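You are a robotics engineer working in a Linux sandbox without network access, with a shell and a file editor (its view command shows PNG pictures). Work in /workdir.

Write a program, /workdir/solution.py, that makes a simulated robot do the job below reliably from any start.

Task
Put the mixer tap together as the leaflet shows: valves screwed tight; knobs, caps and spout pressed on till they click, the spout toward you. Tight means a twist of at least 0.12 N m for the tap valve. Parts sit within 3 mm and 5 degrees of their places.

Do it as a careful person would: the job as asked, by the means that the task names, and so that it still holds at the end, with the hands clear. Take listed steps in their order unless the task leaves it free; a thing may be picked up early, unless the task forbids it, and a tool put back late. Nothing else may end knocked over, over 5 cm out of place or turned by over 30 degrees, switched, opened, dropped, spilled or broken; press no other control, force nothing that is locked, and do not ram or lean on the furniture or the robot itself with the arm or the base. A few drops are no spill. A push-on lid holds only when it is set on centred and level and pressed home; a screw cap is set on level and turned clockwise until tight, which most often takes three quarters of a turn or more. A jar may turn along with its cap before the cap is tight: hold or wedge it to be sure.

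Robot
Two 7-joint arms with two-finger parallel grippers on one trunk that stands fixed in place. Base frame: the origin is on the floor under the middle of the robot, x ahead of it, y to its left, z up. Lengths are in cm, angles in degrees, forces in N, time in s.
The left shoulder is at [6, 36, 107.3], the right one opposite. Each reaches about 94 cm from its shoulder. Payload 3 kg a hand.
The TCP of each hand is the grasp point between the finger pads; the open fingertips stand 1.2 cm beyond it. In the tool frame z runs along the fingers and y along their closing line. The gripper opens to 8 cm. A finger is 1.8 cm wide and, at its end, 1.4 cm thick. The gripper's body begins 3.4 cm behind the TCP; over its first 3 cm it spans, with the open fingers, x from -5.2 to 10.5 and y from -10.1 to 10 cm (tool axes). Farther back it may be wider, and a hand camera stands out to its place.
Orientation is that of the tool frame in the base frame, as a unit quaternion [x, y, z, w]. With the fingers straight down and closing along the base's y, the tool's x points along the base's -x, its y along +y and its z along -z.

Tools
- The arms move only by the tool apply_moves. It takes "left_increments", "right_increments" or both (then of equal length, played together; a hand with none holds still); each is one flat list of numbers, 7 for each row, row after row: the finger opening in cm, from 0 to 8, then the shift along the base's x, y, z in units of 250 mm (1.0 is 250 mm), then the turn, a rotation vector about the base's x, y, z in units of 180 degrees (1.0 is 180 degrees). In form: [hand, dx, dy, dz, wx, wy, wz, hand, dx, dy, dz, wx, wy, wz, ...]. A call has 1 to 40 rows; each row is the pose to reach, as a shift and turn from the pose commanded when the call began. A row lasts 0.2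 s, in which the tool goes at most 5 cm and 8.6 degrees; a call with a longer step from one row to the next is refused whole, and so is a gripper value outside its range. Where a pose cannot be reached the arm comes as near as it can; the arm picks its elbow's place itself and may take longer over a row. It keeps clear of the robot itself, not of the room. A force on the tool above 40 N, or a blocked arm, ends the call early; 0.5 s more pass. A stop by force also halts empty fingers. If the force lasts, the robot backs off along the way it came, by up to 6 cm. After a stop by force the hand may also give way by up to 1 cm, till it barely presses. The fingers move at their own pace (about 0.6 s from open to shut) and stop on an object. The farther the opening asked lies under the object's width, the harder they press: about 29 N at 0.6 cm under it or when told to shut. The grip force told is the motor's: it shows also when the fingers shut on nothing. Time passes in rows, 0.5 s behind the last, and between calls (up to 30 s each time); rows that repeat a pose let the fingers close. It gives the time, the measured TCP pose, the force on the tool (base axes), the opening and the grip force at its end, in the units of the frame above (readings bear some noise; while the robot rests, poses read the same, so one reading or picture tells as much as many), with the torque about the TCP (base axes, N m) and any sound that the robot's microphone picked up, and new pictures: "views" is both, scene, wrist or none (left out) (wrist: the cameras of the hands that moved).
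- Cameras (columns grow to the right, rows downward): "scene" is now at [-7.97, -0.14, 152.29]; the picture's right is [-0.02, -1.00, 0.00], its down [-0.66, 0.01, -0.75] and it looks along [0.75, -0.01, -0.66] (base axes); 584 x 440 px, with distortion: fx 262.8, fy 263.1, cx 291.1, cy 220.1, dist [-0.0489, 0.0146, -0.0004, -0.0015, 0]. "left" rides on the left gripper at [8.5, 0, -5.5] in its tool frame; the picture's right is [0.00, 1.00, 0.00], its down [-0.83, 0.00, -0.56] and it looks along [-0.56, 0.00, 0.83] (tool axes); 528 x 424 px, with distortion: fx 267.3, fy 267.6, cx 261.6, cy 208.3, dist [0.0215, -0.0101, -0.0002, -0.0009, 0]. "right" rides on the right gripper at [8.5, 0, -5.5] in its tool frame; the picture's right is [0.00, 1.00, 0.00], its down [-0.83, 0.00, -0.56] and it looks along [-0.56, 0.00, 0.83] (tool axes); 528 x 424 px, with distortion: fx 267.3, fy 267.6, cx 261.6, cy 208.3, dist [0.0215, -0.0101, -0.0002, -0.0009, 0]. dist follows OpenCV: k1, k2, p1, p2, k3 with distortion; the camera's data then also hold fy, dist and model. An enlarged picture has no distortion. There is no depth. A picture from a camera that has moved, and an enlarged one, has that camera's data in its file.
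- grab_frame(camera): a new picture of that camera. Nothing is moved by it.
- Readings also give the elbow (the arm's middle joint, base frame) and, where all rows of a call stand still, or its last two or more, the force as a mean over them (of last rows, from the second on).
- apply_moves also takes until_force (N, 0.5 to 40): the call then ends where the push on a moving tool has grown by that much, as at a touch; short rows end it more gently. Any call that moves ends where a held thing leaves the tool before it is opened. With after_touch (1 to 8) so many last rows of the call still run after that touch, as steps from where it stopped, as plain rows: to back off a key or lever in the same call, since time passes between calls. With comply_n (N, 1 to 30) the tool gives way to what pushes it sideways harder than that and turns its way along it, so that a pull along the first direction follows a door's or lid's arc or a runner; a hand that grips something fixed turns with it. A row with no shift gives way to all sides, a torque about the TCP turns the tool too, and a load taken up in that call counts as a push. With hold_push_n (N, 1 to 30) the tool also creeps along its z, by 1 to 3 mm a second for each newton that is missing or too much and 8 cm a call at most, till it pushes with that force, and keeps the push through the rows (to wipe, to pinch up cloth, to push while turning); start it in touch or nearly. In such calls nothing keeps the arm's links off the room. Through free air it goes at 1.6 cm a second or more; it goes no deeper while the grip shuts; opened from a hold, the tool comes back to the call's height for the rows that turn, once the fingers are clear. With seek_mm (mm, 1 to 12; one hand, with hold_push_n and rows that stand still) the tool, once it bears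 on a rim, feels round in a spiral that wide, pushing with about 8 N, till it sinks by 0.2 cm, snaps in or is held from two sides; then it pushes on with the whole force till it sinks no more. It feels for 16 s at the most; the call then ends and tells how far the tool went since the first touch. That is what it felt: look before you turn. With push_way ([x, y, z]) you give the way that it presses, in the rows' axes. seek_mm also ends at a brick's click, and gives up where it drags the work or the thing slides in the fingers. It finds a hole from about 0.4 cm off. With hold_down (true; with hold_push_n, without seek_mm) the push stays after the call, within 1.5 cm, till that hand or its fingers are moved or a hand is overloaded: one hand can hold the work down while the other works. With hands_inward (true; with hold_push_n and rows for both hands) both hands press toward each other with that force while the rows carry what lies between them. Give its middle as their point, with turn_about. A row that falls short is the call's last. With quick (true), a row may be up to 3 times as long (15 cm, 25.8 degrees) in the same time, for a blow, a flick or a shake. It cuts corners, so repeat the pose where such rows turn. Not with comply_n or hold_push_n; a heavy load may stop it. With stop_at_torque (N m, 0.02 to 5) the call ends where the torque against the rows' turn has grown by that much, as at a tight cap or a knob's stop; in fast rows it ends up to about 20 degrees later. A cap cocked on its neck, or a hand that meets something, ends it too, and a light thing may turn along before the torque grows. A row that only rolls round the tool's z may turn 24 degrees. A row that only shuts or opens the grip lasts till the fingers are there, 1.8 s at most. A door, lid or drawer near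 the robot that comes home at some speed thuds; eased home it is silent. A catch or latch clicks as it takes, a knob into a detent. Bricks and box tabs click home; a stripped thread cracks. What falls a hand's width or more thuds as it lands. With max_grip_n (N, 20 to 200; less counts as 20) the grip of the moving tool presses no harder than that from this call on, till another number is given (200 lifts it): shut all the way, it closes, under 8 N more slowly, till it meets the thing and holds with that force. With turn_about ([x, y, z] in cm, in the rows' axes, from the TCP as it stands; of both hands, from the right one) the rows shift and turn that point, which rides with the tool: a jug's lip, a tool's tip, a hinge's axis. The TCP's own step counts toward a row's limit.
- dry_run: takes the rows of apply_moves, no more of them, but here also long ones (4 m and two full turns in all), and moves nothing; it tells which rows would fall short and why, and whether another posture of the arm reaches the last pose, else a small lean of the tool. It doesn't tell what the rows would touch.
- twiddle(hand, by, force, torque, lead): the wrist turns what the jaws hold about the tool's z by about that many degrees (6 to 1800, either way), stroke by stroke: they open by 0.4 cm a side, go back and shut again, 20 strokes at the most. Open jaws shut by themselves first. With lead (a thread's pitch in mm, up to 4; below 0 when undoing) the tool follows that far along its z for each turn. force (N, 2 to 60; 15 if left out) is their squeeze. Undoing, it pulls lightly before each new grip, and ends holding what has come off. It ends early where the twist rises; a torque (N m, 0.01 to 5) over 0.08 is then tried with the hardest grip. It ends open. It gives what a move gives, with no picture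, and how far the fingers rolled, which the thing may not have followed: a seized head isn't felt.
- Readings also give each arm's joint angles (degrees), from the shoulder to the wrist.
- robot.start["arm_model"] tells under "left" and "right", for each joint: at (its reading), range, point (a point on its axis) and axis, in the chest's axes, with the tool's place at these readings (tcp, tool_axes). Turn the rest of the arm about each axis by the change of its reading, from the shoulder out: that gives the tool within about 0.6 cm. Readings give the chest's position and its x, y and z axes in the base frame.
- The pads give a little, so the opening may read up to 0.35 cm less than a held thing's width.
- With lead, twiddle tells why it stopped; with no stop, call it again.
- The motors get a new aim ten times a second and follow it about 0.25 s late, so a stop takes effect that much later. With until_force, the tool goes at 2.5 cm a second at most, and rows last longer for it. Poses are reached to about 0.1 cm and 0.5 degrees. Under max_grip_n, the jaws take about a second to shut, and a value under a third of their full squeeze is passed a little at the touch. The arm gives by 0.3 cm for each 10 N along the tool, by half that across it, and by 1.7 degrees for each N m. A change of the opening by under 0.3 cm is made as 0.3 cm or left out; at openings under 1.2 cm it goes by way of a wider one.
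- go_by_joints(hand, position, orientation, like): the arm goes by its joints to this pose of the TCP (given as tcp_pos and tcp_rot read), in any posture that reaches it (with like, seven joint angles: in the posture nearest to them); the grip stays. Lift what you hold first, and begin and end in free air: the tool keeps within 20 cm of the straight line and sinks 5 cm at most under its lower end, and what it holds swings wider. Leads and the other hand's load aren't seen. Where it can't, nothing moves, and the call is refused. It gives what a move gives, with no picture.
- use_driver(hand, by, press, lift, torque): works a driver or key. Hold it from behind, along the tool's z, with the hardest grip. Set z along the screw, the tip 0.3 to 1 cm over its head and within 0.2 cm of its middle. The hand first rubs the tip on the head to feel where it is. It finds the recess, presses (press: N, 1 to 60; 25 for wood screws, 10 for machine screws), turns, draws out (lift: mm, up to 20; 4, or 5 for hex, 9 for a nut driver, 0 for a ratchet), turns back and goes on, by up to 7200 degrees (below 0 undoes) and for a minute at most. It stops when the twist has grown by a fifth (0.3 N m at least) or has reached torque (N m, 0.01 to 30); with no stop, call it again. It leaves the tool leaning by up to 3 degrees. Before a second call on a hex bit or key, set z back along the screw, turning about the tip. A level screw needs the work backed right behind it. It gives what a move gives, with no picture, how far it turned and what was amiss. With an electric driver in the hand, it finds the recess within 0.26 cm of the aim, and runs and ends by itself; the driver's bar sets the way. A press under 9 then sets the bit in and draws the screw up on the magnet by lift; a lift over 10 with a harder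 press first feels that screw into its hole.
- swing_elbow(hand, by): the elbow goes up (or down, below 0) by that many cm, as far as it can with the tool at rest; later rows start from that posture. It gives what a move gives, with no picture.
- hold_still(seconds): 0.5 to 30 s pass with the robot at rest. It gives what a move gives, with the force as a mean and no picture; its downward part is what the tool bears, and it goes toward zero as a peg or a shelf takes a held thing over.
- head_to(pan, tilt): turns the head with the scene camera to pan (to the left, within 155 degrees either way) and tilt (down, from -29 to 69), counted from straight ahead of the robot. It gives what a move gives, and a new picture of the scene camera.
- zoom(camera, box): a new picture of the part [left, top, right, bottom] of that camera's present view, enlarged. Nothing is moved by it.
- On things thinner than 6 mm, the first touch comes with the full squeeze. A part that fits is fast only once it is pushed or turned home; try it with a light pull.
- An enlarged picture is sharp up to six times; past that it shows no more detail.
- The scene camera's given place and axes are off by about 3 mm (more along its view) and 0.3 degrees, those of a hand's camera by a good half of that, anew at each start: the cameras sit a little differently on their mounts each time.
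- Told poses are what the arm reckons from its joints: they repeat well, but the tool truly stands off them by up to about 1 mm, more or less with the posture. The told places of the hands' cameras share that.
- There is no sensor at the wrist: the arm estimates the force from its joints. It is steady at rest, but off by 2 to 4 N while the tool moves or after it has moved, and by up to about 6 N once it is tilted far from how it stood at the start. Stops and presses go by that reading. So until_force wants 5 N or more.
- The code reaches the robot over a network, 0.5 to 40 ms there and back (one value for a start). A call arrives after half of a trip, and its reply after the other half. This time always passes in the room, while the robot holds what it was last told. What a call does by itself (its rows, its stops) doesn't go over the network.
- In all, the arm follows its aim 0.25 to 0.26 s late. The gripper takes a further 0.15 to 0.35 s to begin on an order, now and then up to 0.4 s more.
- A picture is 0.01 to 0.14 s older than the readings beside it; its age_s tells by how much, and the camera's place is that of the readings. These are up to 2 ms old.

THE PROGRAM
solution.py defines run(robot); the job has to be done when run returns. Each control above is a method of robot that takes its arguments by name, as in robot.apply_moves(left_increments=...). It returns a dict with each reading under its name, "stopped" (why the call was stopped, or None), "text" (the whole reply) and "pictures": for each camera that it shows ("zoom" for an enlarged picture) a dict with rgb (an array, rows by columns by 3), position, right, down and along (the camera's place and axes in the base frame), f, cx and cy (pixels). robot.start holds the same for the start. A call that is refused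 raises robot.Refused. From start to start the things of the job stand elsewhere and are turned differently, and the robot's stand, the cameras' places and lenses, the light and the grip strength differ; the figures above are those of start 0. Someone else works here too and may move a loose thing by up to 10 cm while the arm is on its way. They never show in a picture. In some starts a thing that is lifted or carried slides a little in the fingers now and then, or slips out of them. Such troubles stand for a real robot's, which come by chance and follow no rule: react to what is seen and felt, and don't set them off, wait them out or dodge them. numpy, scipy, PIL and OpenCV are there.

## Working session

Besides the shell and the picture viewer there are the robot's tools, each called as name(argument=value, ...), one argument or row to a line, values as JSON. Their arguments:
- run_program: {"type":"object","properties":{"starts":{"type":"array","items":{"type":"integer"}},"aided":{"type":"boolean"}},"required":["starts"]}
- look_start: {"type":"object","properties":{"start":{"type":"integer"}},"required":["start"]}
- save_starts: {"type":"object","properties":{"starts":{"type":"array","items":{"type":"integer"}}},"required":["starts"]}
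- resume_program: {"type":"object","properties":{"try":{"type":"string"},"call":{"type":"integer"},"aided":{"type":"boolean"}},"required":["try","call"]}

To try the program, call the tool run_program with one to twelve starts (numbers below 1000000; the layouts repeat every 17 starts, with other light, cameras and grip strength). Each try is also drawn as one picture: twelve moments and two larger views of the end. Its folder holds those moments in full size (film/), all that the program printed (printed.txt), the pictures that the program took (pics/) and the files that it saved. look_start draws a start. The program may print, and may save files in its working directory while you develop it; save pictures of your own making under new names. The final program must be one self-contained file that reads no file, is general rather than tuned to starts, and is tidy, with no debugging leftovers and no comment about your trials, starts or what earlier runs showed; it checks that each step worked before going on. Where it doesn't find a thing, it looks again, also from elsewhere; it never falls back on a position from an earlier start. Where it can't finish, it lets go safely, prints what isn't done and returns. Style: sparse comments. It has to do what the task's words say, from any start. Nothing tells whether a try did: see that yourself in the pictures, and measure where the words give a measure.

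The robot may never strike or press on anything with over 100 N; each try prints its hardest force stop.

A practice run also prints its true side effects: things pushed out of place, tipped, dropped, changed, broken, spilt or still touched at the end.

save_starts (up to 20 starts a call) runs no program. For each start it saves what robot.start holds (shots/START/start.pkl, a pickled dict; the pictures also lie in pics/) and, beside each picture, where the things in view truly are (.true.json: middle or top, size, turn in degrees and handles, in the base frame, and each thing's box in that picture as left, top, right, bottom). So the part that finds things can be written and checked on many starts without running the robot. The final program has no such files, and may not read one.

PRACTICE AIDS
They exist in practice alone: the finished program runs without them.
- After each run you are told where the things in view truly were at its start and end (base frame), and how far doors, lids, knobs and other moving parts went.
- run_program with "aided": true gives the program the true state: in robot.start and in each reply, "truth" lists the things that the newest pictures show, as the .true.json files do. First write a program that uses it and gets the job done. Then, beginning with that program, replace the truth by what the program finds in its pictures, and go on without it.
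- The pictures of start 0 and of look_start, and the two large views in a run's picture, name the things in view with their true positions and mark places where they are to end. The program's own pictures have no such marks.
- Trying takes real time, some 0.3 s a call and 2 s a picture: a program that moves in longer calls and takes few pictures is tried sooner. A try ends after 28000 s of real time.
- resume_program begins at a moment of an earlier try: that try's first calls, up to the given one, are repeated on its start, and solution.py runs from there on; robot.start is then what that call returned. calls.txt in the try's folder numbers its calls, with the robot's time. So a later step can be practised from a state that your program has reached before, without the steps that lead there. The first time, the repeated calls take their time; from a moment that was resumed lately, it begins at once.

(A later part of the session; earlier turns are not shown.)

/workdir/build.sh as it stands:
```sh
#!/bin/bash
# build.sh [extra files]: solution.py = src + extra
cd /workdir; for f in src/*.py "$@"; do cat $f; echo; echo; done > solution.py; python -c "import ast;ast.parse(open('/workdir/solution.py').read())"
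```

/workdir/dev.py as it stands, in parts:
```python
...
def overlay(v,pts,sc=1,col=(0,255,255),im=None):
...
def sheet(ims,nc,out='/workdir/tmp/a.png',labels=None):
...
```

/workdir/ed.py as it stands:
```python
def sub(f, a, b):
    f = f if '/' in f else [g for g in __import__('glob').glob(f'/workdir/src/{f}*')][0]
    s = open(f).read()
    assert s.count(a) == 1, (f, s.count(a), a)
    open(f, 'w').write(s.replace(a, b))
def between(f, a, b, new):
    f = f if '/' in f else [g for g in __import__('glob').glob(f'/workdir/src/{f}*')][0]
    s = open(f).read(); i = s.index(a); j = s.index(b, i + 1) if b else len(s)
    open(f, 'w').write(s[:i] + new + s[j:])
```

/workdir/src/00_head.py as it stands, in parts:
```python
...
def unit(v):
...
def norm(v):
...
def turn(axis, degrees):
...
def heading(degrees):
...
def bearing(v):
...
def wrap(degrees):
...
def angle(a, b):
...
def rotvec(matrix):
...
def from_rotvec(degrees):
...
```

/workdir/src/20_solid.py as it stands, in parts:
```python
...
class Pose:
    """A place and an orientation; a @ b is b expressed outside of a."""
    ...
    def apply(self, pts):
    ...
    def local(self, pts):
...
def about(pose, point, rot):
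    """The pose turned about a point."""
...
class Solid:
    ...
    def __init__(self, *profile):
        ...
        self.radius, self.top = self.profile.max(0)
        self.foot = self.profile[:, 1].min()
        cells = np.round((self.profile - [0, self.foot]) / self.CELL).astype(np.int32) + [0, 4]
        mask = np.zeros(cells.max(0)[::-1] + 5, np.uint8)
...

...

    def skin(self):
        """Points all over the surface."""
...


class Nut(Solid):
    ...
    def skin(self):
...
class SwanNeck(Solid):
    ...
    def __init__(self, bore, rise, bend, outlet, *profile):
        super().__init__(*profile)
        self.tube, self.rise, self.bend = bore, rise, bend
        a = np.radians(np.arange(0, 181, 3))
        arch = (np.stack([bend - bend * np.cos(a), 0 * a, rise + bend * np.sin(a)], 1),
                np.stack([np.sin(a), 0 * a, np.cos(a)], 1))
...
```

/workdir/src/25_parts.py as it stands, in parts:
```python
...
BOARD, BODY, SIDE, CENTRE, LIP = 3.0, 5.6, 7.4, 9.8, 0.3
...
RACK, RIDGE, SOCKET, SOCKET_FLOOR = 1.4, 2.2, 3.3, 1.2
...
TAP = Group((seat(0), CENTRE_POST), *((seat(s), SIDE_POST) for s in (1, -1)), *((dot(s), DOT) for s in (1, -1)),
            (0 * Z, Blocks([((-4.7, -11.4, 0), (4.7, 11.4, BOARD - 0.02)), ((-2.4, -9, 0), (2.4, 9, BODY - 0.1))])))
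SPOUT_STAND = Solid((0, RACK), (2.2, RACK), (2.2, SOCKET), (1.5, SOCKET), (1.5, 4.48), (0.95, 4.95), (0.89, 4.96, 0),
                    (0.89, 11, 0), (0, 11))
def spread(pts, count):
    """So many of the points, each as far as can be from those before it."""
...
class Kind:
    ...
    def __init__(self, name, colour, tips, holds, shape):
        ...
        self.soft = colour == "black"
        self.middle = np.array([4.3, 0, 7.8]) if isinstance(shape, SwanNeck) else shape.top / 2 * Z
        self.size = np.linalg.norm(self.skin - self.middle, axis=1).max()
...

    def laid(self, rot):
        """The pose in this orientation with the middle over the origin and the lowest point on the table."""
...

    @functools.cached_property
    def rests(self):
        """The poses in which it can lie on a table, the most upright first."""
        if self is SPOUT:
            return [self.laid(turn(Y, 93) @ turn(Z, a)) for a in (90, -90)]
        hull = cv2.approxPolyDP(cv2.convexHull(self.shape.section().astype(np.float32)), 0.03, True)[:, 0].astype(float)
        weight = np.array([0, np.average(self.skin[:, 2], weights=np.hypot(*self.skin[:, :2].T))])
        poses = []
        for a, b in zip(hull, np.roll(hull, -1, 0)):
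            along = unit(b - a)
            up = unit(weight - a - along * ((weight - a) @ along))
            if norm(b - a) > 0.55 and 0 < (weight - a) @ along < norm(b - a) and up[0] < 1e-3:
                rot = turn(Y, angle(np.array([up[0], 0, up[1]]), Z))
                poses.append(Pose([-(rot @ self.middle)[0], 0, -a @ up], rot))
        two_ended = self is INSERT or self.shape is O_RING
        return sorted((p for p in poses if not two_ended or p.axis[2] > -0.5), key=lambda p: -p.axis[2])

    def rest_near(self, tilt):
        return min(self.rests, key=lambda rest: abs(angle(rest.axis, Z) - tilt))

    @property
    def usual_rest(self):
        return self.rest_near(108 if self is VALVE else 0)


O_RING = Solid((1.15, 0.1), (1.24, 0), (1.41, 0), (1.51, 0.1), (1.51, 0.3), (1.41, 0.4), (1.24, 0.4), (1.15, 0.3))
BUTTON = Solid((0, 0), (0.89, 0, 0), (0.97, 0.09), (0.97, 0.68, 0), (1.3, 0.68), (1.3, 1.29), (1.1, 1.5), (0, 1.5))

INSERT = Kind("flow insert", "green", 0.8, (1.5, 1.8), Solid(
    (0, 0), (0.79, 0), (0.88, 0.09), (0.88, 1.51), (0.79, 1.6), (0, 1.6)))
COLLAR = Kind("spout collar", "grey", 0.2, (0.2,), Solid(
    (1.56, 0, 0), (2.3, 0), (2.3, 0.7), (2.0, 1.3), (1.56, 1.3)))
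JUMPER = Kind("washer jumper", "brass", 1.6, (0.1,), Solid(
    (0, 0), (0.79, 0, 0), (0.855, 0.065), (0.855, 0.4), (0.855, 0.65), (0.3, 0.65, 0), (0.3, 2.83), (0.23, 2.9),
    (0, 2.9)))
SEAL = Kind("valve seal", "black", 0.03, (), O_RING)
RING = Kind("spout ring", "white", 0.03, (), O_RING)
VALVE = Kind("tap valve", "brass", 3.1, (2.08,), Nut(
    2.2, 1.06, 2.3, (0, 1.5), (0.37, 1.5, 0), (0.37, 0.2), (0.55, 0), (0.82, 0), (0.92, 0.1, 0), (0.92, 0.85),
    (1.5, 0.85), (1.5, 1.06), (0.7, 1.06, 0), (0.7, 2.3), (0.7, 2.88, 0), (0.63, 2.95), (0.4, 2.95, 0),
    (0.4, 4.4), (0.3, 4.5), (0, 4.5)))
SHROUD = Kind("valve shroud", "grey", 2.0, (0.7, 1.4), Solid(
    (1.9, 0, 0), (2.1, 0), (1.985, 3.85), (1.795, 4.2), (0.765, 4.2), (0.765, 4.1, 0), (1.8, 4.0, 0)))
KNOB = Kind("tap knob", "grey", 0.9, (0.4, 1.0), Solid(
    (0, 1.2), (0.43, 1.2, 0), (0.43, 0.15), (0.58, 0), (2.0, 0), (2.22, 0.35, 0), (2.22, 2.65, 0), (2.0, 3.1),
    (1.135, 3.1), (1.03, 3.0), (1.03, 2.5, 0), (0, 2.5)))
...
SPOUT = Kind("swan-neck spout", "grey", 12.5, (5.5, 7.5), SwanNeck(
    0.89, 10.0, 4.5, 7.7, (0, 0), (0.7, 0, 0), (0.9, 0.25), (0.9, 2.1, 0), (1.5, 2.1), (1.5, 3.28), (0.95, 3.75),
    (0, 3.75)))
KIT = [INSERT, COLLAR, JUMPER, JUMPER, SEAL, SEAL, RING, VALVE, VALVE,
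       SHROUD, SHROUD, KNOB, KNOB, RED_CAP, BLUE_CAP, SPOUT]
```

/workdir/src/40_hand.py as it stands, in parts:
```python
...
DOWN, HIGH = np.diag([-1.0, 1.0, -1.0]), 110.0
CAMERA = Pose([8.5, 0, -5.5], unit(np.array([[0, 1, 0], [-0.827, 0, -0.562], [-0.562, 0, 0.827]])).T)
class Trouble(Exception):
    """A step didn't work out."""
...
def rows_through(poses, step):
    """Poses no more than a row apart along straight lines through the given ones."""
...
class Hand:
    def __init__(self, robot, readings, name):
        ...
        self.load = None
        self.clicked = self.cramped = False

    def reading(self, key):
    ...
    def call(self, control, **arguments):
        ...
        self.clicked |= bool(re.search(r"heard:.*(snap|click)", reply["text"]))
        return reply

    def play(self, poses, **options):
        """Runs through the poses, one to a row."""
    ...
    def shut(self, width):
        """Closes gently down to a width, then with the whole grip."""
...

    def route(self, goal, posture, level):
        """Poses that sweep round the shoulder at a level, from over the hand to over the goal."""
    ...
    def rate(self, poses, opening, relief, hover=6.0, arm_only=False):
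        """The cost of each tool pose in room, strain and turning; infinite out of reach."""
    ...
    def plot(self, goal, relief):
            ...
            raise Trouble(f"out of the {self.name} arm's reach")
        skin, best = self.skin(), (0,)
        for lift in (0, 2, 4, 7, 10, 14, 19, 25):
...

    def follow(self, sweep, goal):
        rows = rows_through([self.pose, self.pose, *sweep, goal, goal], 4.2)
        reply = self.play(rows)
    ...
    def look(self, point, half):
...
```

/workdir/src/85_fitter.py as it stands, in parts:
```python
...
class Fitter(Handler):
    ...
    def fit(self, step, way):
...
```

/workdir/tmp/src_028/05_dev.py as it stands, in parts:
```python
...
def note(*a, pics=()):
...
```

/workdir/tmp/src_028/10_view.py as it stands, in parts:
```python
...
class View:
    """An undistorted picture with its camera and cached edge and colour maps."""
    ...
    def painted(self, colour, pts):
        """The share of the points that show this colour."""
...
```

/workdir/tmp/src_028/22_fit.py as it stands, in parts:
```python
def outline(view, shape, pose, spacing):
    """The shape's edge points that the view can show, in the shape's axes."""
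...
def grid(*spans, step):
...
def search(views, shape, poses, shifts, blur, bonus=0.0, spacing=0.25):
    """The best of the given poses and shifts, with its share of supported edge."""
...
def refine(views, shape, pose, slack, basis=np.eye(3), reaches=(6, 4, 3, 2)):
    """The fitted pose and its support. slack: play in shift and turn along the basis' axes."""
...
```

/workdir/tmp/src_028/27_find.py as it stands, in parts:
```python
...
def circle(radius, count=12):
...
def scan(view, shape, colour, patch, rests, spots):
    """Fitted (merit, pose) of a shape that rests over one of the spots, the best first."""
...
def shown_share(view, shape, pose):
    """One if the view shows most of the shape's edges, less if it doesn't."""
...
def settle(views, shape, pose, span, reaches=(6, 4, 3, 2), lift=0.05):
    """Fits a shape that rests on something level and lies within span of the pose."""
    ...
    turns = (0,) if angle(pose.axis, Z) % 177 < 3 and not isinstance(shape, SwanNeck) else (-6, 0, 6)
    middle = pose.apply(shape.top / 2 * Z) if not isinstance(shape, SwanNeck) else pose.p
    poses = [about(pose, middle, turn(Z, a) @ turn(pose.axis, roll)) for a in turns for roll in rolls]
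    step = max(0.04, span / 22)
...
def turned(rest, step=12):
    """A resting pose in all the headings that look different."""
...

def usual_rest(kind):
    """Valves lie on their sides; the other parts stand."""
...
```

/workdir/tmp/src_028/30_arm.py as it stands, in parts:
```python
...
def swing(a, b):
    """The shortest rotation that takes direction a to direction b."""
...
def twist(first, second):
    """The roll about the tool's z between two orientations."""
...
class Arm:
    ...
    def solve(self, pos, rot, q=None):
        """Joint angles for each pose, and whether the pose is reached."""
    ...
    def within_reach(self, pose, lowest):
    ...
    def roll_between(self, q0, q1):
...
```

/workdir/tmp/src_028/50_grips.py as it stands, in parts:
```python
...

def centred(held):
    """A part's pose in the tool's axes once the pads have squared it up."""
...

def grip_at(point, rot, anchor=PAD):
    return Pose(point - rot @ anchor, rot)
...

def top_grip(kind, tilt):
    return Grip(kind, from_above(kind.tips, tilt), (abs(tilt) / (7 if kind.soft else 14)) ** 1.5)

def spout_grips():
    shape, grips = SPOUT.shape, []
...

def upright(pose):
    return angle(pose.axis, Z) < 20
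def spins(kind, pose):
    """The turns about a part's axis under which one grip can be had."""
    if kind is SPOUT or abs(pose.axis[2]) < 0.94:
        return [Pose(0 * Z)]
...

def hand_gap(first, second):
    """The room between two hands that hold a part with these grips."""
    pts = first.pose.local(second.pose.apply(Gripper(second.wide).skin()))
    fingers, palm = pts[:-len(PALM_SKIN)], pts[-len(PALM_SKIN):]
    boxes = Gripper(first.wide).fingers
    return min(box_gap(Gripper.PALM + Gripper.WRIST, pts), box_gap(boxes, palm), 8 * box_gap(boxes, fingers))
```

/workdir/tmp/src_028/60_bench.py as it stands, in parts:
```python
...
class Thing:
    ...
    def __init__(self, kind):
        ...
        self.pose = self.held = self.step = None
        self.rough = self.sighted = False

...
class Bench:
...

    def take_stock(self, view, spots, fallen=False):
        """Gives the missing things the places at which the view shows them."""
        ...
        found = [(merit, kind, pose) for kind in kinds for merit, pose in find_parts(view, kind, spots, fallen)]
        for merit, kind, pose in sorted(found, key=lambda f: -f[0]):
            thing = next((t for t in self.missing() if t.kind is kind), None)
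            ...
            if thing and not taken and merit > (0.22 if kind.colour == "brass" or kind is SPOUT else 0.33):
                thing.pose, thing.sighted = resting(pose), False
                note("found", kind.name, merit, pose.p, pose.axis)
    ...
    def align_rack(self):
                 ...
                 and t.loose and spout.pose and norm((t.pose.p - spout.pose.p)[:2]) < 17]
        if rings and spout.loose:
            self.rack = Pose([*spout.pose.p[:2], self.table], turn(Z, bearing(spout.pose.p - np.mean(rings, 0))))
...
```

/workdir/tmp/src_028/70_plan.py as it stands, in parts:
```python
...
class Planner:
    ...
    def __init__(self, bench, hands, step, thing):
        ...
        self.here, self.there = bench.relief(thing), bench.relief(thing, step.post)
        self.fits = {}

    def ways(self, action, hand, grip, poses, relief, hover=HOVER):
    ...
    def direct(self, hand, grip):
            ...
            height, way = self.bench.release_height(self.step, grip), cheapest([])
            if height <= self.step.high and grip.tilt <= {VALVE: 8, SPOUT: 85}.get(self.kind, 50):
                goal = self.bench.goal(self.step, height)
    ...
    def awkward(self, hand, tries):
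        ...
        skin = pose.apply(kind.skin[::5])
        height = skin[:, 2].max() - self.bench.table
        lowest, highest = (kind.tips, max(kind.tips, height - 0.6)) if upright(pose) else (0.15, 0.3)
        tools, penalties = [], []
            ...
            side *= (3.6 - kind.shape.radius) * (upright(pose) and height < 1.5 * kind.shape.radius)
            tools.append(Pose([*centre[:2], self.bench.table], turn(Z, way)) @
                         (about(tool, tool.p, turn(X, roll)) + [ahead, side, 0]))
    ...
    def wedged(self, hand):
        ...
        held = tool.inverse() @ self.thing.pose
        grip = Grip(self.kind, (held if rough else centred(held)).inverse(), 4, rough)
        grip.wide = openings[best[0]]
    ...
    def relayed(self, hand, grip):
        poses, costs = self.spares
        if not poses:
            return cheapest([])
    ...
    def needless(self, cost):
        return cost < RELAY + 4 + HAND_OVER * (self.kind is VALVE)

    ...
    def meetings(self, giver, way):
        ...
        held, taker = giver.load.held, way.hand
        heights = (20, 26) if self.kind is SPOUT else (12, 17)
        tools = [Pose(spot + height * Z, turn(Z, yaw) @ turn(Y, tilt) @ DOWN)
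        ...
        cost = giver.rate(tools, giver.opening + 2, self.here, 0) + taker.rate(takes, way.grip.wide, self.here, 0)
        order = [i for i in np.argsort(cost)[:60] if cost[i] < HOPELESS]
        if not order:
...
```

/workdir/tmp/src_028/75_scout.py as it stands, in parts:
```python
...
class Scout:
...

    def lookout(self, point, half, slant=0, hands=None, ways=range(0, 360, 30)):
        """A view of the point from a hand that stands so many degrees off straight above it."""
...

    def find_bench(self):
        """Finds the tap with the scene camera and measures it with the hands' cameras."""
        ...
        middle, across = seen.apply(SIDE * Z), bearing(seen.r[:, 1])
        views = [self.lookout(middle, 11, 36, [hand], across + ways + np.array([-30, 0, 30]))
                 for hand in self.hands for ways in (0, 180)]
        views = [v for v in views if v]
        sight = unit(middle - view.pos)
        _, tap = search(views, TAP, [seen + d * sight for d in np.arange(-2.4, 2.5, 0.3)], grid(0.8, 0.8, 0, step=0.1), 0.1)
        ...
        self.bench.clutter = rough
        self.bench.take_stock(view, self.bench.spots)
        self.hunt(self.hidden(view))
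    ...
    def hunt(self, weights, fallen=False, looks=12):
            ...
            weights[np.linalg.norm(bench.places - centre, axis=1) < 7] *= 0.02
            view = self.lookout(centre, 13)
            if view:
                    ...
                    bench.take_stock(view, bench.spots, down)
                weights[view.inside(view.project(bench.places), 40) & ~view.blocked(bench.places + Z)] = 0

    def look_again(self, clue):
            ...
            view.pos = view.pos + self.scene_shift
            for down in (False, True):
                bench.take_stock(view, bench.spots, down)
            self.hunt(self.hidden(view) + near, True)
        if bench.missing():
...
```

```bash
cd /workdir && cat > tmp/e3.py <<'EOF'
import sys; sys.path.insert(0,'/workdir')
from ed import *
sub('20','''        self.foot = self.profile[:, 1].min()
''','''        self.foot, self.middle = self.profile[:, 1].min(), self.top / 2 * Z
''')
sub('20','''        self.tube, self.rise, self.bend = bore, rise, bend
''','''        self.tube, self.rise, self.bend = bore, rise, bend
        self.middle = np.array([bend, 0, (rise + bend + bore) / 2])
''')
between('25','        self.middle = np.array([4.3','    def laid(','''        self.middle = shape.middle
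        self.size = np.linalg.norm(self.skin - self.middle, axis=1).max()

    def patch(self, rest):
        """Points that show the part's colour; chrome mirrors the table except where it faces up."""
        height = self.skin @ rest.r[2]
        shown = height > height.max() - 0.45 if self.colour == "grey" else self.skin[:, 2] > 0.15
        return spread(self.skin[shown | (self is SPOUT) & (height > height.max() - 0.9)], 130)

''')
# ---- finding
sub('27','''    middle = pose.apply(shape.top / 2 * Z) if not isinstance(shape, SwanNeck) else pose.p
    poses = [about(pose, middle, ''','''    poses = [about(pose, pose.apply(shape.middle), ''')
between('27','def usual_rest(kind)','','''def find_racked_spout(view, spots):
    found = []
    for _, stand in scan(view, SPOUT_STAND, "grey", circle(1.2, 12) + 4.7 * Z, [Pose(0 * Z)], spots)[:3]:
        poses = [Pose(stand.p + SOCKET_FLOOR * Z, turn(Z, a) @ turn(Y, 2)) for a in range(0, 360, 5)]
        _, pose = search([view], SPOUT.shape, poses, grid(0.1, 0.1, 0, step=0.1), 0.15)
        found.append(refine([view], SPOUT.shape, pose, [0.2, 0.2, 0.05, 2, 2, 8]))
    return found


def find_parts(view, kind, levels, fallen=False):
    """Where the picture shows a kind of part, as (merit, pose). levels: spots on the table, then on higher tops."""
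    found = find_racked_spout(view, levels[0]) if kind is SPOUT else []
    tries = list(itertools.product(kind.rests, levels)) if fallen else []
    if kind.shape is O_RING:
        tries.append((Pose(RIDGE * Z), levels[0]))
    elif not fallen and kind is not SPOUT:
        tries.append((kind.usual_rest, levels[0]))
    for rest, spots in tries:
        found += scan(view, kind.shape, kind.colour, kind.patch(rest), turned(rest, 6 if kind is SPOUT else 12), spots)
    return sorted(found, key=lambda f: -f[0])
''')
# ---- grips
between('50','def centred(held)','def grip_at','''def centred(kind, held):
    """A part's pose in the tool's axes once the pads have squared it up."""
    height = (PAD - held.p) @ held.axis
    axis, y = unit(held.axis * [1, 0, 1]), Y * (1 if held.r[1, 1] >= 0 else -1)
    foot = (held.p + height * held.axis) * [1, 0, 1] - height * axis
    if kind is SPOUT and abs(held.r[1, 1]) < 0.95:
        return Pose(foot, swing(held.axis, axis) @ held.r)
    return Pose(foot, np.column_stack([np.cross(y, axis), y, axis]))


''')
between('50','def top_grip(kind','def spout_grips','''def end_grips(kind, base, tips):
    tilts = (0,) if kind is VALVE else (0, 6, -6, 12, -12, 20, -20, 27, 34, 41)
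    return [Grip(kind, base @ from_above(tips, t), (abs(t) / (7 if kind.soft else 14)) ** 1.5) for t in tilts]


''')
between('50','@functools.cache\ndef top_grips','def upright(','''@functools.cache
def top_grips(kind):
    """Grips on a part that stands the right way up."""
    grips = spout_grips() if kind is SPOUT else end_grips(kind, Pose(0 * Z), kind.tips)
    return [g for g in grips if palm_gap(g.pose, kind.skin) > 0.3]


def side_grips(kind, pose):
    """Grips across a part that lies on its side. The insert goes straight in from these; others change hands."""
    floor, grips = pose.apply(kind.skin)[:, 2].min() + 0.13, []
    leans = (-10, -20, -30, -40) if kind is INSERT else (0, 9, 18, 30, 42)
    for hold, flip, lean in itertools.product(kind.holds, (0, 180), leans):
        rot = turn(Z, bearing(pose.r[2])) @ turn(Y, 90 + lean) @ turn(Z, flip) @ DOWN
        tool = grip_at((hold + max(lean, 0) / 55) * Z, rot, 0.5 * Z)
        steep, lowest = -(pose @ tool).axis[2], (pose @ tool).apply(TIPS)[:, 2].min()
        if steep > 0.7:
            back = max(floor - lowest, 0) / steep
            grips.append(Grip(kind, tool + -back * tool.axis, abs(lean) / (5 if kind is VALVE else 15) + 4 * back))
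    return grips


def on_side(kind, pose):
    return abs(pose.axis[2]) < 0.94 and kind.shape is not O_RING


def resting(kind, pose):
    """The same pose; a turned part on its side gets its y level and its x upward."""
    if kind is SPOUT or not on_side(kind, pose):
        return pose
    y = unit(np.cross(pose.axis, Z))
    return Pose(pose.p, np.column_stack([np.cross(y, pose.axis), y, pose.axis]))


def grips_on(kind, pose):
    if on_side(kind, pose):
        return side_grips(kind, pose)
    top = kind.shape.top
    return top_grips(kind) if pose.axis[2] > 0 else end_grips(kind, Pose(top * Z, turn(Y, 180)), max(0.15, top - 2.2))


''')
sub('50','if kind is SPOUT or abs(pose.axis[2]) < 0.94:','if kind is SPOUT or on_side(kind, pose):')
between('50','def hand_gap','','''def hand_gap(first, second):
    """The room between two hands that hold a part with these grips, open or shut."""
    gaps = []
    for slack in (0, 1.3):
        pts = first.pose.local(second.pose.apply(Gripper(second.width + slack).skin()))
        fingers, palm = pts[:-len(PALM_SKIN)], pts[-len(PALM_SKIN):]
        boxes = Gripper(first.width + slack).fingers
        gaps += [box_gap(Gripper.PALM + Gripper.WRIST, pts), box_gap(boxes, palm), 8 * box_gap(boxes, fingers)]
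    return min(gaps)
''')
# ---- bench
sub('60','self.rough = self.sighted = False','self.rough = self.sighted = self.strayed = False')
between('60','    def take_stock','        for merit, kind, pose in sorted','''    def levels(self):
        """Spots on the table, and on the tops that a falling part may come to rest on."""
        board = grid(4.3, 11, 0, step=0.39)
        tops = [board[np.abs(board[:, 0]) > 2.7] + BOARD * Z, grid(2, 9, 0, step=0.39) + BODY * Z]
        rack = [self.rack.apply(grid(11, 4.3, 0, step=0.39) + [-7.6, 0, RACK])] if self.rack else []
        return [self.spots] + [self.tap.apply(top) for top in tops] + rack

    def take_stock(self, view, fallen=False):
        """Gives the missing things the places at which the view shows them."""
        view.screens.append((self.tap, TAP))
        kinds = dict.fromkeys(t.kind for t in self.missing())
        found = [(merit, kind, pose) for kind in kinds for merit, pose in find_parts(view, kind, self.levels(), fallen)]
''')
sub('60','thing.pose, thing.sighted = resting(pose), False','thing.pose, thing.sighted, thing.strayed = resting(kind, pose), False, fallen')
sub('60','        if rings and spout.loose:','        if rings and spout.loose and upright(spout.pose):')
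# ---- planner
sub('70','{VALVE: 8, SPOUT: 85}','{VALVE: 8, SPOUT: 85, INSERT: 85}')
sub('70','        self.fits = {}\n','        self.fits, self.spared = {}, {}\n')
sub('70','''        height = skin[:, 2].max() - self.bench.table
''','''        floor, height = skin[:, 2].min(), np.ptp(skin[:, 2])
''')
sub('70','Pose([*centre[:2], self.bench.table], turn(Z, way))','Pose([*centre[:2], floor], turn(Z, way))')
sub('70','(held if rough else centred(held))','(held if rough else centred(self.kind, held))')
between('70','    @functools.cached_property\n    def spares','        if not poses:','''    def spares(self, rest):
        """Poses in which the part may be set down on the way, and the cost from each of them on."""
        if self.kind is SPOUT:
            poses = [self.bench.goal(self.step, -1.56) @ Pose(0 * Z, turn(Z, a)) for a in range(0, 360, 30)]
        else:
            poses = [resting(self.kind, r) + spot for spot in self.bench.free_spots(self.thing, 10)
                     for r in turned(rest, 45)]
        return poses, [min((way.cost + self.finish(way.hand, way.grip).cost for way in row), default=np.inf)
                       for row in (self.takes(poses) if poses else [])]

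    def relayed(self, hand, grip):
        rest = self.kind.usual_rest
        if abs(grip.tilt - angle(rest.axis, Z)) > 50 or grip.rough:
            rest = self.kind.rest_near(angle(self.thing.pose.axis, Z))
        if rest not in self.spared:
            self.spared[rest] = self.spares(rest)
        poses, costs = self.spared[rest]
''')
sub('70','HAND_OVER * (self.kind is VALVE)','HAND_OVER * (not upright(self.thing.pose))')
between('70','        heights = (20, 26)','        order = [i for i','''        heights = (20, 26) if self.kind is SPOUT else (12, 17, 22)
        tries = list(itertools.product(self.bench.free_spots(self.thing, 5), heights, (60, 90, 120, -60, -90, -120),
                                       (-85, -60, -45, 45, 60, 85), (0,) if self.kind is VALVE else (0, 45, -45, 90)))
        tools = [Pose(spot + height * Z, turn(Z, yaw) @ turn(Y, tilt) @ DOWN @ turn(Z, roll))
                 for spot, height, yaw, tilt, roll in tries]
        takes = [tool @ held @ way.grip.pose for tool in tools]
        cost = giver.rate(tools, giver.opening + 2, self.here, 0) + taker.rate(takes, way.grip.wide, self.here, 0)
''')
# ---- hand
between('40','    def route(self','    def skin(self)','''    def route(self, goal, posture):
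        """An odd number of poses that sweep round the shoulder from the hand to the goal."""
        start, shoulder = self.pose, self.arm.shoulder
        roll = self.arm.roll_between(self.joints, posture)
        lean = rotvec(swing(start.axis, goal.axis))
        roll += wrap(twist(start.r, goal.r) - roll)
        ends = np.array([[bearing(p - shoulder), norm((p - shoulder)[:2]), p[2]] for p in (start.p, goal.p)])
        length = np.hypot(np.radians(np.ptp(ends[:, 0])) * ends[:, 1].max(), np.ptp(ends[:, 1]))
        rows = int(np.ceil(max(1, length / self.stride, np.hypot(roll, norm(lean)) / 7.4)))
        sweep = []
        for s in np.linspace(0, 1, 2 * rows + 1):
            way, radius, height = ends[0] + s * (ends[1] - ends[0])
            rot = from_rotvec(s * lean) @ start.r @ turn(Z, s * roll)
            sweep.append(Pose([*(shoulder + radius * heading(way))[:2], height], rot))
        return sweep

    @property
    def stride(self):
        return 3.0 if self.load else 3.9

''')
between('40','        skin, best = self.skin(), (0,)','    def follow(self','''        sweep = self.route(goal, posture[0])
        levels = (min if self.load else max)(goal.p[2], self.pose.p[2]) + np.array([0, 2, 4, 6, 8, 11, 14, 19, 25])
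        poses = [self.arm.within_reach(Pose([*s.p[:2], level], s.r), s.p[2]) for s in sweep for level in levels]
        pos, rot = np.array([p.p for p in poses]), np.array([p.r for p in poses])
        q = self.arm.solve(pos, rot, np.linspace(self.joints, posture[0], len(sweep)).repeat(len(levels), 0))[0]
        room = np.minimum(relief.room(pos, rot, self.skin()), self.arm.room(q, relief)).reshape(len(sweep), -1)
        if room[1:-1].max(1).min() <= 0:
            raise Trouble(f"no free way for the {self.name} hand")
        lowest = np.argmax(room >= np.minimum(room.max(1, keepdims=True), 1.5 if len(sweep) > 3 else 0.5), axis=1)
        chosen = [i * len(levels) + lowest[max(i - 2, 0):i + 3].max() for i in range(0, len(sweep), 2)]
        return [poses[i] for i in chosen], q[chosen]

''')
sub('40','rows = rows_through([self.pose, self.pose, *sweep, goal, goal], 4.2)','rows = rows_through([self.pose, self.pose, *sweep, goal, goal], self.stride + 0.3)')
sub('40','''        self.clicked = self.cramped = False
''','''        self.least_opening = 0.0
        self.clicked = self.cramped = self.dropped = False
''')
sub('40','''        return reply

    def play(''','''        self.dropped |= "left the tool" in reply["text"]
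        return reply

    def take_on(self, thing, held):
        """Notes what the jaws have closed on, and its pose in the tool's axes."""
        self.load, self.dropped, thing.held = thing, False, held
        self.least_opening = 0.25 if thing.rough else max(0.25, self.opening - 0.55)

    def play(''')
# ---- scout
between('75','    def lookout(self','    def find_bench','''    def lookout(self, point, slant=0, hands=None, ways=range(0, 360, 30)):
        """Brings a hand's camera to so many degrees off straight above the point; gives that hand, if any can."""
        sight, relief, options = np.array([-np.sin(np.radians(25)), 0, np.cos(np.radians(25))]), self.bench.relief(), []
        for hand in hands or [h for h in self.hands if h.load is None]:
            tries = list(itertools.product((23, 29, 37), ways, (0, 12, 24, 36)))
            rots = [turn(Z, way) @ turn(Y, 25 - off) @ DOWN for _, way, off in tries]
            tools = [Pose(point - rot @ (far * sight + CAMERA.p), rot) for rot, (far, _, _) in zip(rots, tries)]
            cost = 2 * hand.rate(tools, 8, relief, 0) + [far / 3 + abs(off - slant) / 6 for far, _, off in tries]
            options.append(Way(cost.min() + 2 * self.parked(hand), "look", hand, None, tools[cost.argmin()]))
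        way = cheapest(options)
        if way.cost > 50:
            return None
        self.park(self.other(way.hand))
        way.hand.grip = 8.0
        self.go(way.hand, way.tool)
        return way.hand

''')
sub('75','''        views = [self.lookout(middle, 11, 36, [hand], across + ways + np.array([-30, 0, 30]))
                 for hand in self.hands for ways in (0, 180)]
        views = [v for v in views if v]
''','''        views = [hand.look(middle, 11) for hand in self.hands for ways in (0, 180)
                 if self.lookout(middle, 36, [hand], across + ways + np.array([-30, 0, 30]))]
''')
sub('75','self.bench.take_stock(view, self.bench.spots)','self.bench.take_stock(view)')
between('75','            view = self.lookout(centre, 13)','                weights[view.inside','''            hand = self.lookout(centre)
            if hand:
                view = hand.look(centre, 13)
                note("hunt", centre, [t.kind.name for t in bench.missing()], pics=[(view,)])
                bench.take_stock(view, fallen)
''')
sub('75','''            for down in (False, True):
                bench.take_stock(view, bench.spots, down)
''','''            bench.take_stock(view, True)
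''')
EOF
python tmp/e3.py; ./build.sh; cat > tmp/d3.py <<'EOF'
import sys; sys.path.insert(0,'/workdir')
from dev import *
K={k.name:k for k in KIT}; ims=[]; lab=[]
for r in (0,1,3,8):
    for name,t,views,tab in pickle.load(open(f'runs/030_start{r}/drops.pkl','rb')):
        c=np.array(t['centre'],float); k=K[name]; out=[]
        if c[2]<73: continue
        for d in views:
            v=View(d); t0=time.time()
            F=find_parts(v,k,[np.array([*c[:2],tab])+grid(2.5,2.5,0,step=.39)],True)
            F=[f for f in F if norm(f[1].apply(k.middle)-c)<3]
            out.append(' '.join(f"{m:.2f}@{angle(P.axis,Z):.0f}/{bearing(P.axis) if abs(P.axis[2])<.9 else 0:.0f}e{norm(P.apply(k.middle)-c):.1f}" for m,P in F[:3])+f' {time.time()-t0:.0f}s')
            if F and t['tilt']>5 and name in('tap knob','valve shroud','swan-neck spout'):
                ims.append(cv2.resize(overlay(v,F[0][1].apply(outline(v,k.shape,F[0][1],.12)[0])),(264,212),interpolation=cv2.INTER_AREA)); lab.append(f"{r} {t['tilt']} {F[0][0]:.2f}")
        print(r,name.split()[-1],t['tilt'],'|',' | '.join(out),flush=True)
sheet(ims,6,labels=lab)
EOF
python tmp/d3.py
```

```text
0 insert 180 | 0.73@0/0e0.1 0.17@90/84e0.2 1s | 0.87@0/0e0.1 0.32@90/-36e0.2 1s
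0 collar 0 | 0.74@0/0e0.2 0.32@180/0e0.2 1s | 0.64@0/0e0.2 0.23@180/0e0.3 0.13@90/7e1.9 1s
0 jumper 105 | 0.42@104/-6e0.1 0s |  0s
0 shroud 91 | 0.39@92/-60e0.2 0.26@92/120e0.5 0.25@92/-151e0.4 2s | 0.43@92/-60e0.1 0.27@92/120e0.3 0.16@92/-150e1.1 2s
0 shroud 91 | 0.37@92/-60e0.2 0.25@92/120e0.5 0.25@92/-151e0.4 2s | 0.45@92/-60e0.1 0.28@92/120e0.3 0.17@180/0e0.2 2s
0 knob 180 | 0.66@180/0e0.1 0.39@0/0e0.1 0.12@90/-1e0.8 2s | 0.72@180/0e0.1 0.39@0/0e0.1 0.25@90/101e0.9 2s
0 knob 90 | 0.34@90/2e0.7 0.34@90/-178e0.7 0.16@90/-79e0.3 2s | 0.13@90/-174e0.2 0.13@0/0e1.1 0.12@180/0e0.7 2s
0 cap 180 | 0.85@180/0e0.2 0.44@0/0e0.2 0.43@59/-77e0.6 1s | 0.75@180/0e0.2 0.55@0/0e0.2 0.46@59/-139e0.6 2s
0 cap 0 | 0.84@0/0e0.0 0.65@180/0e0.1 0.38@59/-24e0.5 1s | 0.75@0/0e0.1 0.68@180/0e0.1 0.46@59/-145e0.4 2s
0 spout 93 | 0.37@93/-48e0.5 0.14@93/-36e0.6 4s | 0.28@93/-48e0.4 0.13@93/-54e0.5 0.12@93/-24e1.3 5s
1 insert 0 | 0.84@0/0e0.2 0.18@90/6e0.4 1s | 0.82@0/0e0.2 0.36@90/161e0.2 1s
1 jumper 105 | 0.43@104/-150e0.2 0s |  0s
1 shroud 91 | 0.60@92/26e0.1 0.33@92/-155e0.5 0.30@92/-66e0.3 2s | 0.56@92/26e0.1 0.23@92/-157e0.2 0.18@92/108e0.5 2s
1 shroud 91 | 0.57@92/26e0.1 0.36@92/-155e0.5 0.30@92/115e0.5 2s | 0.55@92/26e0.2 0.23@92/-157e0.3 0.20@92/109e0.9 2s
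1 knob 90 | 0.34@90/-58e0.6 0.26@90/122e0.3 0.16@180/0e0.7 1s | 0.69@90/-148e0.1 0.44@90/32e0.1 0.22@180/0e0.8 2s
1 knob 90 | 0.34@90/122e0.6 0.34@90/-58e0.6 0.19@90/43e0.8 1s | 0.70@90/-148e0.1 0.45@90/32e0.1 0.29@90/-72e2.0 2s
1 cap 0 | 0.88@0/0e0.1 0.59@180/0e0.1 0.38@59/43e0.5 2s | 0.86@0/0e0.1 0.63@180/0e0.3 0.48@59/150e0.4 2s
3 insert 90 | 0.67@90/8e0.2 0.31@0/0e0.1 1s | 0.81@90/9e0.1 0.31@0/0e0.2 1s
3 collar 0 | 0.80@0/0e0.2 0.34@180/0e0.2 1s | 0.62@0/0e0.2 0.17@180/0e0.3 0.13@90/-18e1.9 1s
3 jumper 105 | 0.45@104/136e0.2 0s | 0.35@104/136e0.2 0s
3 shroud 0 | 0.71@0/0e0.2 0.14@180/0e0.4 0.14@92/72e0.3 2s | 0.63@0/0e0.2 0.18@92/36e0.1 0.16@180/0e1.4 2s
3 shroud 0 | 0.75@0/0e0.2 0.17@180/0e0.2 0.15@92/162e0.2 2s | 0.70@0/0e0.1 0.15@180/0e0.3 0.13@92/-30e0.1 1s
3 knob 0 | 0.66@0/0e0.2 0.57@180/0e0.2 0.19@90/-77e0.9 2s | 0.73@0/0e0.2 0.60@180/0e0.2 0.17@90/-108e0.9 2s
3 knob 0 | 0.71@0/0e0.2 0.56@180/0e0.2 0.18@90/25e1.0 1s | 0.68@0/0e0.2 0.54@180/0e0.2 0.29@90/40e1.0 2s
3 cap 0 | 0.88@0/0e0.1 0.58@180/0e0.1 0.36@59/6e0.5 1s | 0.85@0/0e0.1 0.64@180/0e0.2 0.48@59/131e0.5 2s
3 cap 180 | 0.84@180/0e0.2 0.43@0/0e0.2 0.38@59/174e0.6 1s | 0.71@180/0e0.2 0.53@0/0e0.2 0.41@59/114e0.6 1s
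3 spout 123 |  11s |  10s
8 insert 0 | 0.80@0/0e0.1 0.09@90/-18e0.5 1s | 0.82@0/0e0.1 0.33@90/-6e0.2 1s
8 collar 0 | 0.86@0/0e0.2 0.32@180/0e0.2 0.32@90/180e2.3 1s | 0.62@0/0e0.2 0.15@180/0e0.8 0.13@90/18e1.9 1s
8 jumper 106 | 0.40@104/180e0.1 0s | 0.53@104/179e0.1 0s
8 shroud 91 | 0.30@92/-49e0.5 0.26@92/38e0.5 0.24@92/-138e0.4 2s | 0.48@92/-48e0.1 0.29@92/132e0.3 0.20@92/31e0.7 2s
8 shroud 91 | 0.32@92/-92e0.6 0.25@92/1e0.7 0.25@92/91e0.6 2s | 0.62@92/-90e0.1 0.27@92/89e0.2 0.19@92/11e0.9 2s
8 knob 0 | 0.77@0/0e0.1 0.58@180/0e0.1 0.22@90/-143e0.9 2s | 0.77@0/0e0.2 0.54@180/0e0.2 0.19@90/-162e1.6 2s
8 knob 0 | 0.70@0/0e0.2 0.58@180/0e0.2 0.15@90/-108e0.9 2s | 0.72@0/0e0.2 0.54@180/0e0.2 0.24@90/7e0.9 2s
8 cap 180 | 0.87@180/0e0.2 0.44@0/0e0.2 0.39@59/137e0.6 1s | 0.76@180/0e0.2 0.52@0/0e0.2 0.40@59/-137e0.6 1s
8 cap 0 | 0.50@0/0e1.3 0.44@180/0e1.3 0.41@59/-18e0.9 2s | 0.54@59/177e1.2 0.52@180/0e1.6 0.51@0/0e1.4 2s
```

View /workdir/tmp/a.png

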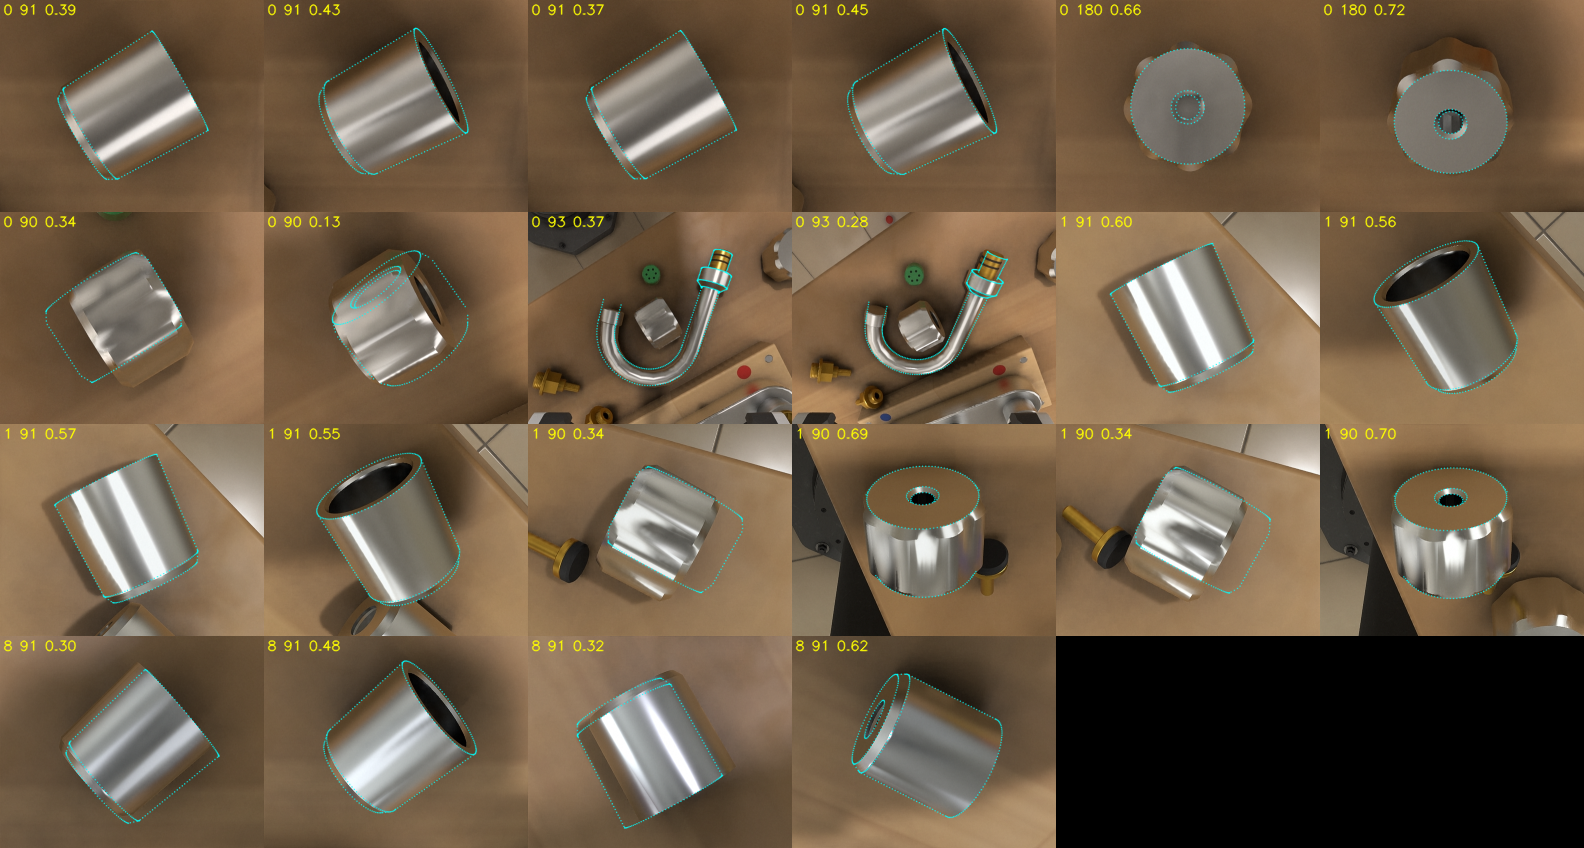

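```bash
cd /workdir && cat > tmp/e4.py <<'EOF'
import sys; sys.path.insert(0,'/workdir')
from ed import *
sub('25','''        shown = height > height.max() - 0.45 if self.colour == "grey" else self.skin[:, 2] > 0.15
        return spread(self.skin[shown | (self is SPOUT) & (height > height.max() - 0.9)], 130)
''','''        if self.colour == "grey":
            return spread(self.skin[height > height.max() - (1.3 if self is SPOUT else 0.45)], 130)
        return spread(self.skin[self.skin[:, 2] > (0.45 if self is JUMPER else 0.15)], 130)
''')
open('/workdir/src/27_find.py','a').write('''

def locate(views, kind, rough, levels):
    """The support and pose of a part near a rough pose, whether it stands, lies or leans."""
    shape, middle = kind.shape, rough.apply(kind.middle)

    def judged(support, pose, trust=1.0):
        tint = np.mean([view.painted(kind.colour, pose.apply(kind.patch(pose))) for view in views])
        return trust * support * np.mean([shown_share(v, shape, pose) for v in views]) * min(1, tint / 0.4), pose

    near = [spots[np.linalg.norm((spots - middle)[:, :2], axis=1) < 2.2 + 4.5 * (kind is SPOUT)] for spots in levels]
    poses = [rough] + [pose for view in views for _, pose in find_parts(view, kind, near, True)[:4]]
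    fits = [judged(*settle(views, shape, pose, 0.6)) for pose in poses]
    support, rough = max(fits, key=lambda fit: fit[0])
    if support < 0.5:
        middle, span = rough.apply(kind.middle), 45 if kind is SPOUT else 180
        leans = [from_rotvec(w) for w in grid(span, span, 0, step=15) if norm(w) <= span]
        start = rough if kind is SPOUT else Pose(middle - kind.middle)
        shifts = grid(1.2, 1.2, 0.8, step=0.2) * (1 + (kind is SPOUT)) + (0.5 + (kind is SPOUT)) * Z
        poses = [about(start, middle, rot) for rot in leans]
        if kind is not SPOUT:
            poses = [Pose(middle - r @ kind.middle, r) for r in map(frame, spread(np.array([p.axis for p in poses]), 130))]
        coarse = sorted((search(views, shape, [p], shifts, 0.15, spacing=0.5) for p in poses), key=lambda f: -f[0])
        fits += [judged(*refine(views, shape, pose, [1, 1, 1, 15, 15, 15], reaches=(16, 12, 8, 6, 4, 3, 2)), 0.85)
                 for _, pose in coarse[:8]]
    return max(fits, key=lambda fit: fit[0])
''')
EOF
python tmp/e4.py; cat > tmp/d4.py <<'EOF'
import sys; sys.path.insert(0,'/workdir')
from dev import *
K={k.name:k for k in KIT}; ims=[]; lab=[]
wrong={KNOB:SHROUD,SHROUD:KNOB,JUMPER:VALVE,COLLAR:KNOB}
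for r in (0,1,3,8):
    for name,t,views,tab in pickle.load(open(f'runs/030_start{r}/drops.pkl','rb')):
        c=np.array(t['centre'],float); k=K[name]; out=[]
        if c[2]<73 or (t['tilt']<5 and c[2]<76.05 and k is not COLLAR) or (t['tilt']<5 and k is SHROUD): continue
        V=[View(d) for d in views]; L=[np.array([*c[:2],tab])+grid(7,7,0,step=.39)]
        for kk in [k]+([wrong[k]] if k in wrong and r in(0,3) else []):
            t0=time.time(); F=[f for f in find_parts(V[0],kk,L,True) if norm(f[1].apply(kk.middle)-c)<4]
            m0,P0=F[0] if F else (0,kk.rests[0]+np.array([*c[:2],tab]))
            m,P=locate(V,kk,P0,L)
            out.append(f"{kk.name.split()[-1]} {m0:.2f}->{m:.2f}@{angle(P.axis,Z):.0f}/{bearing(P.axis) if abs(P.axis[2])<.9 else 0:.0f}e{norm(P.apply(kk.middle)-c):.1f} {time.time()-t0:.0f}s")
            if kk is k and (k in(KNOB,SPOUT) and t['tilt']<170 or t['tilt']<5 and k is not COLLAR):
              for v in V: ims.append(cv2.resize(overlay(v,P.apply(outline(v,k.shape,P,.12)[0])),(264,212),interpolation=cv2.INTER_AREA)); lab.append(f"{r} {t['tilt']} {m:.2f}")
        print(r,t['tilt'],'|',' | '.join(out),flush=True)
sheet(ims,6,labels=lab)
EOF
python tmp/d4.py
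```

```text
0 180 | insert 0.73->0.64@0/0e0.1 2s
0 0 | collar 0.74->0.67@0/0e0.2 3s | knob 0.15->0.14@164/0e0.4 7s
0 105 | jumper 0.51->0.45@104/-7e0.1 5s | valve 0.00->0.02@0/0e1.9 9s
0 91 | shroud 0.39->0.36@92/-60e0.1 12s | knob 0.43->0.34@98/-151e0.4 9s
0 91 | shroud 0.37->0.37@92/-60e0.1 12s | knob 0.43->0.34@99/-151e0.5 9s
0 180 | knob 0.66->0.51@180/0e0.1 5s | shroud 0.18->0.26@3/0e0.4 11s
0 90 | knob 0.34->0.38@90/92e0.2 10s | shroud 0.20->0.16@92/1e0.9 11s
0 180 | cap 0.85->0.65@180/0e0.1 5s
0 93 | spout 0.36->0.40@93/-46e0.3 51s
1 105 | jumper 0.52->0.37@104/-150e0.1 4s
1 91 | shroud 0.60->0.52@92/26e0.1 6s
1 91 | shroud 0.57->0.47@92/26e0.1 12s
1 90 | knob 0.34->0.51@90/-148e0.1 6s
1 90 | knob 0.34->0.49@90/-148e0.2 11s
3 90 | insert 0.67->0.58@90/-172e0.1 2s
3 0 | collar 0.80->0.72@0/0e0.2 3s | knob 0.16->0.13@21/0e1.1 8s
3 105 | jumper 0.53->0.43@104/136e0.1 5s | valve 0.00->0.04@13/0e1.3 8s
3 180 | cap 0.82->0.68@180/0e0.2 4s
3 123 | spout 0.23->0.16@93/179e3.7 91s
8 0 | collar 0.86->0.73@0/0e0.2 3s
8 106 | jumper 0.49->0.43@104/180e0.1 4s
8 91 | shroud 0.30->0.39@92/-48e0.1 9s
8 91 | shroud 0.31->0.43@92/-90e0.1 9s
8 180 | cap 0.86->0.68@180/0e0.2 4s
8 0 | cap 0.51->0.63@0/0e0.1 7s
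```

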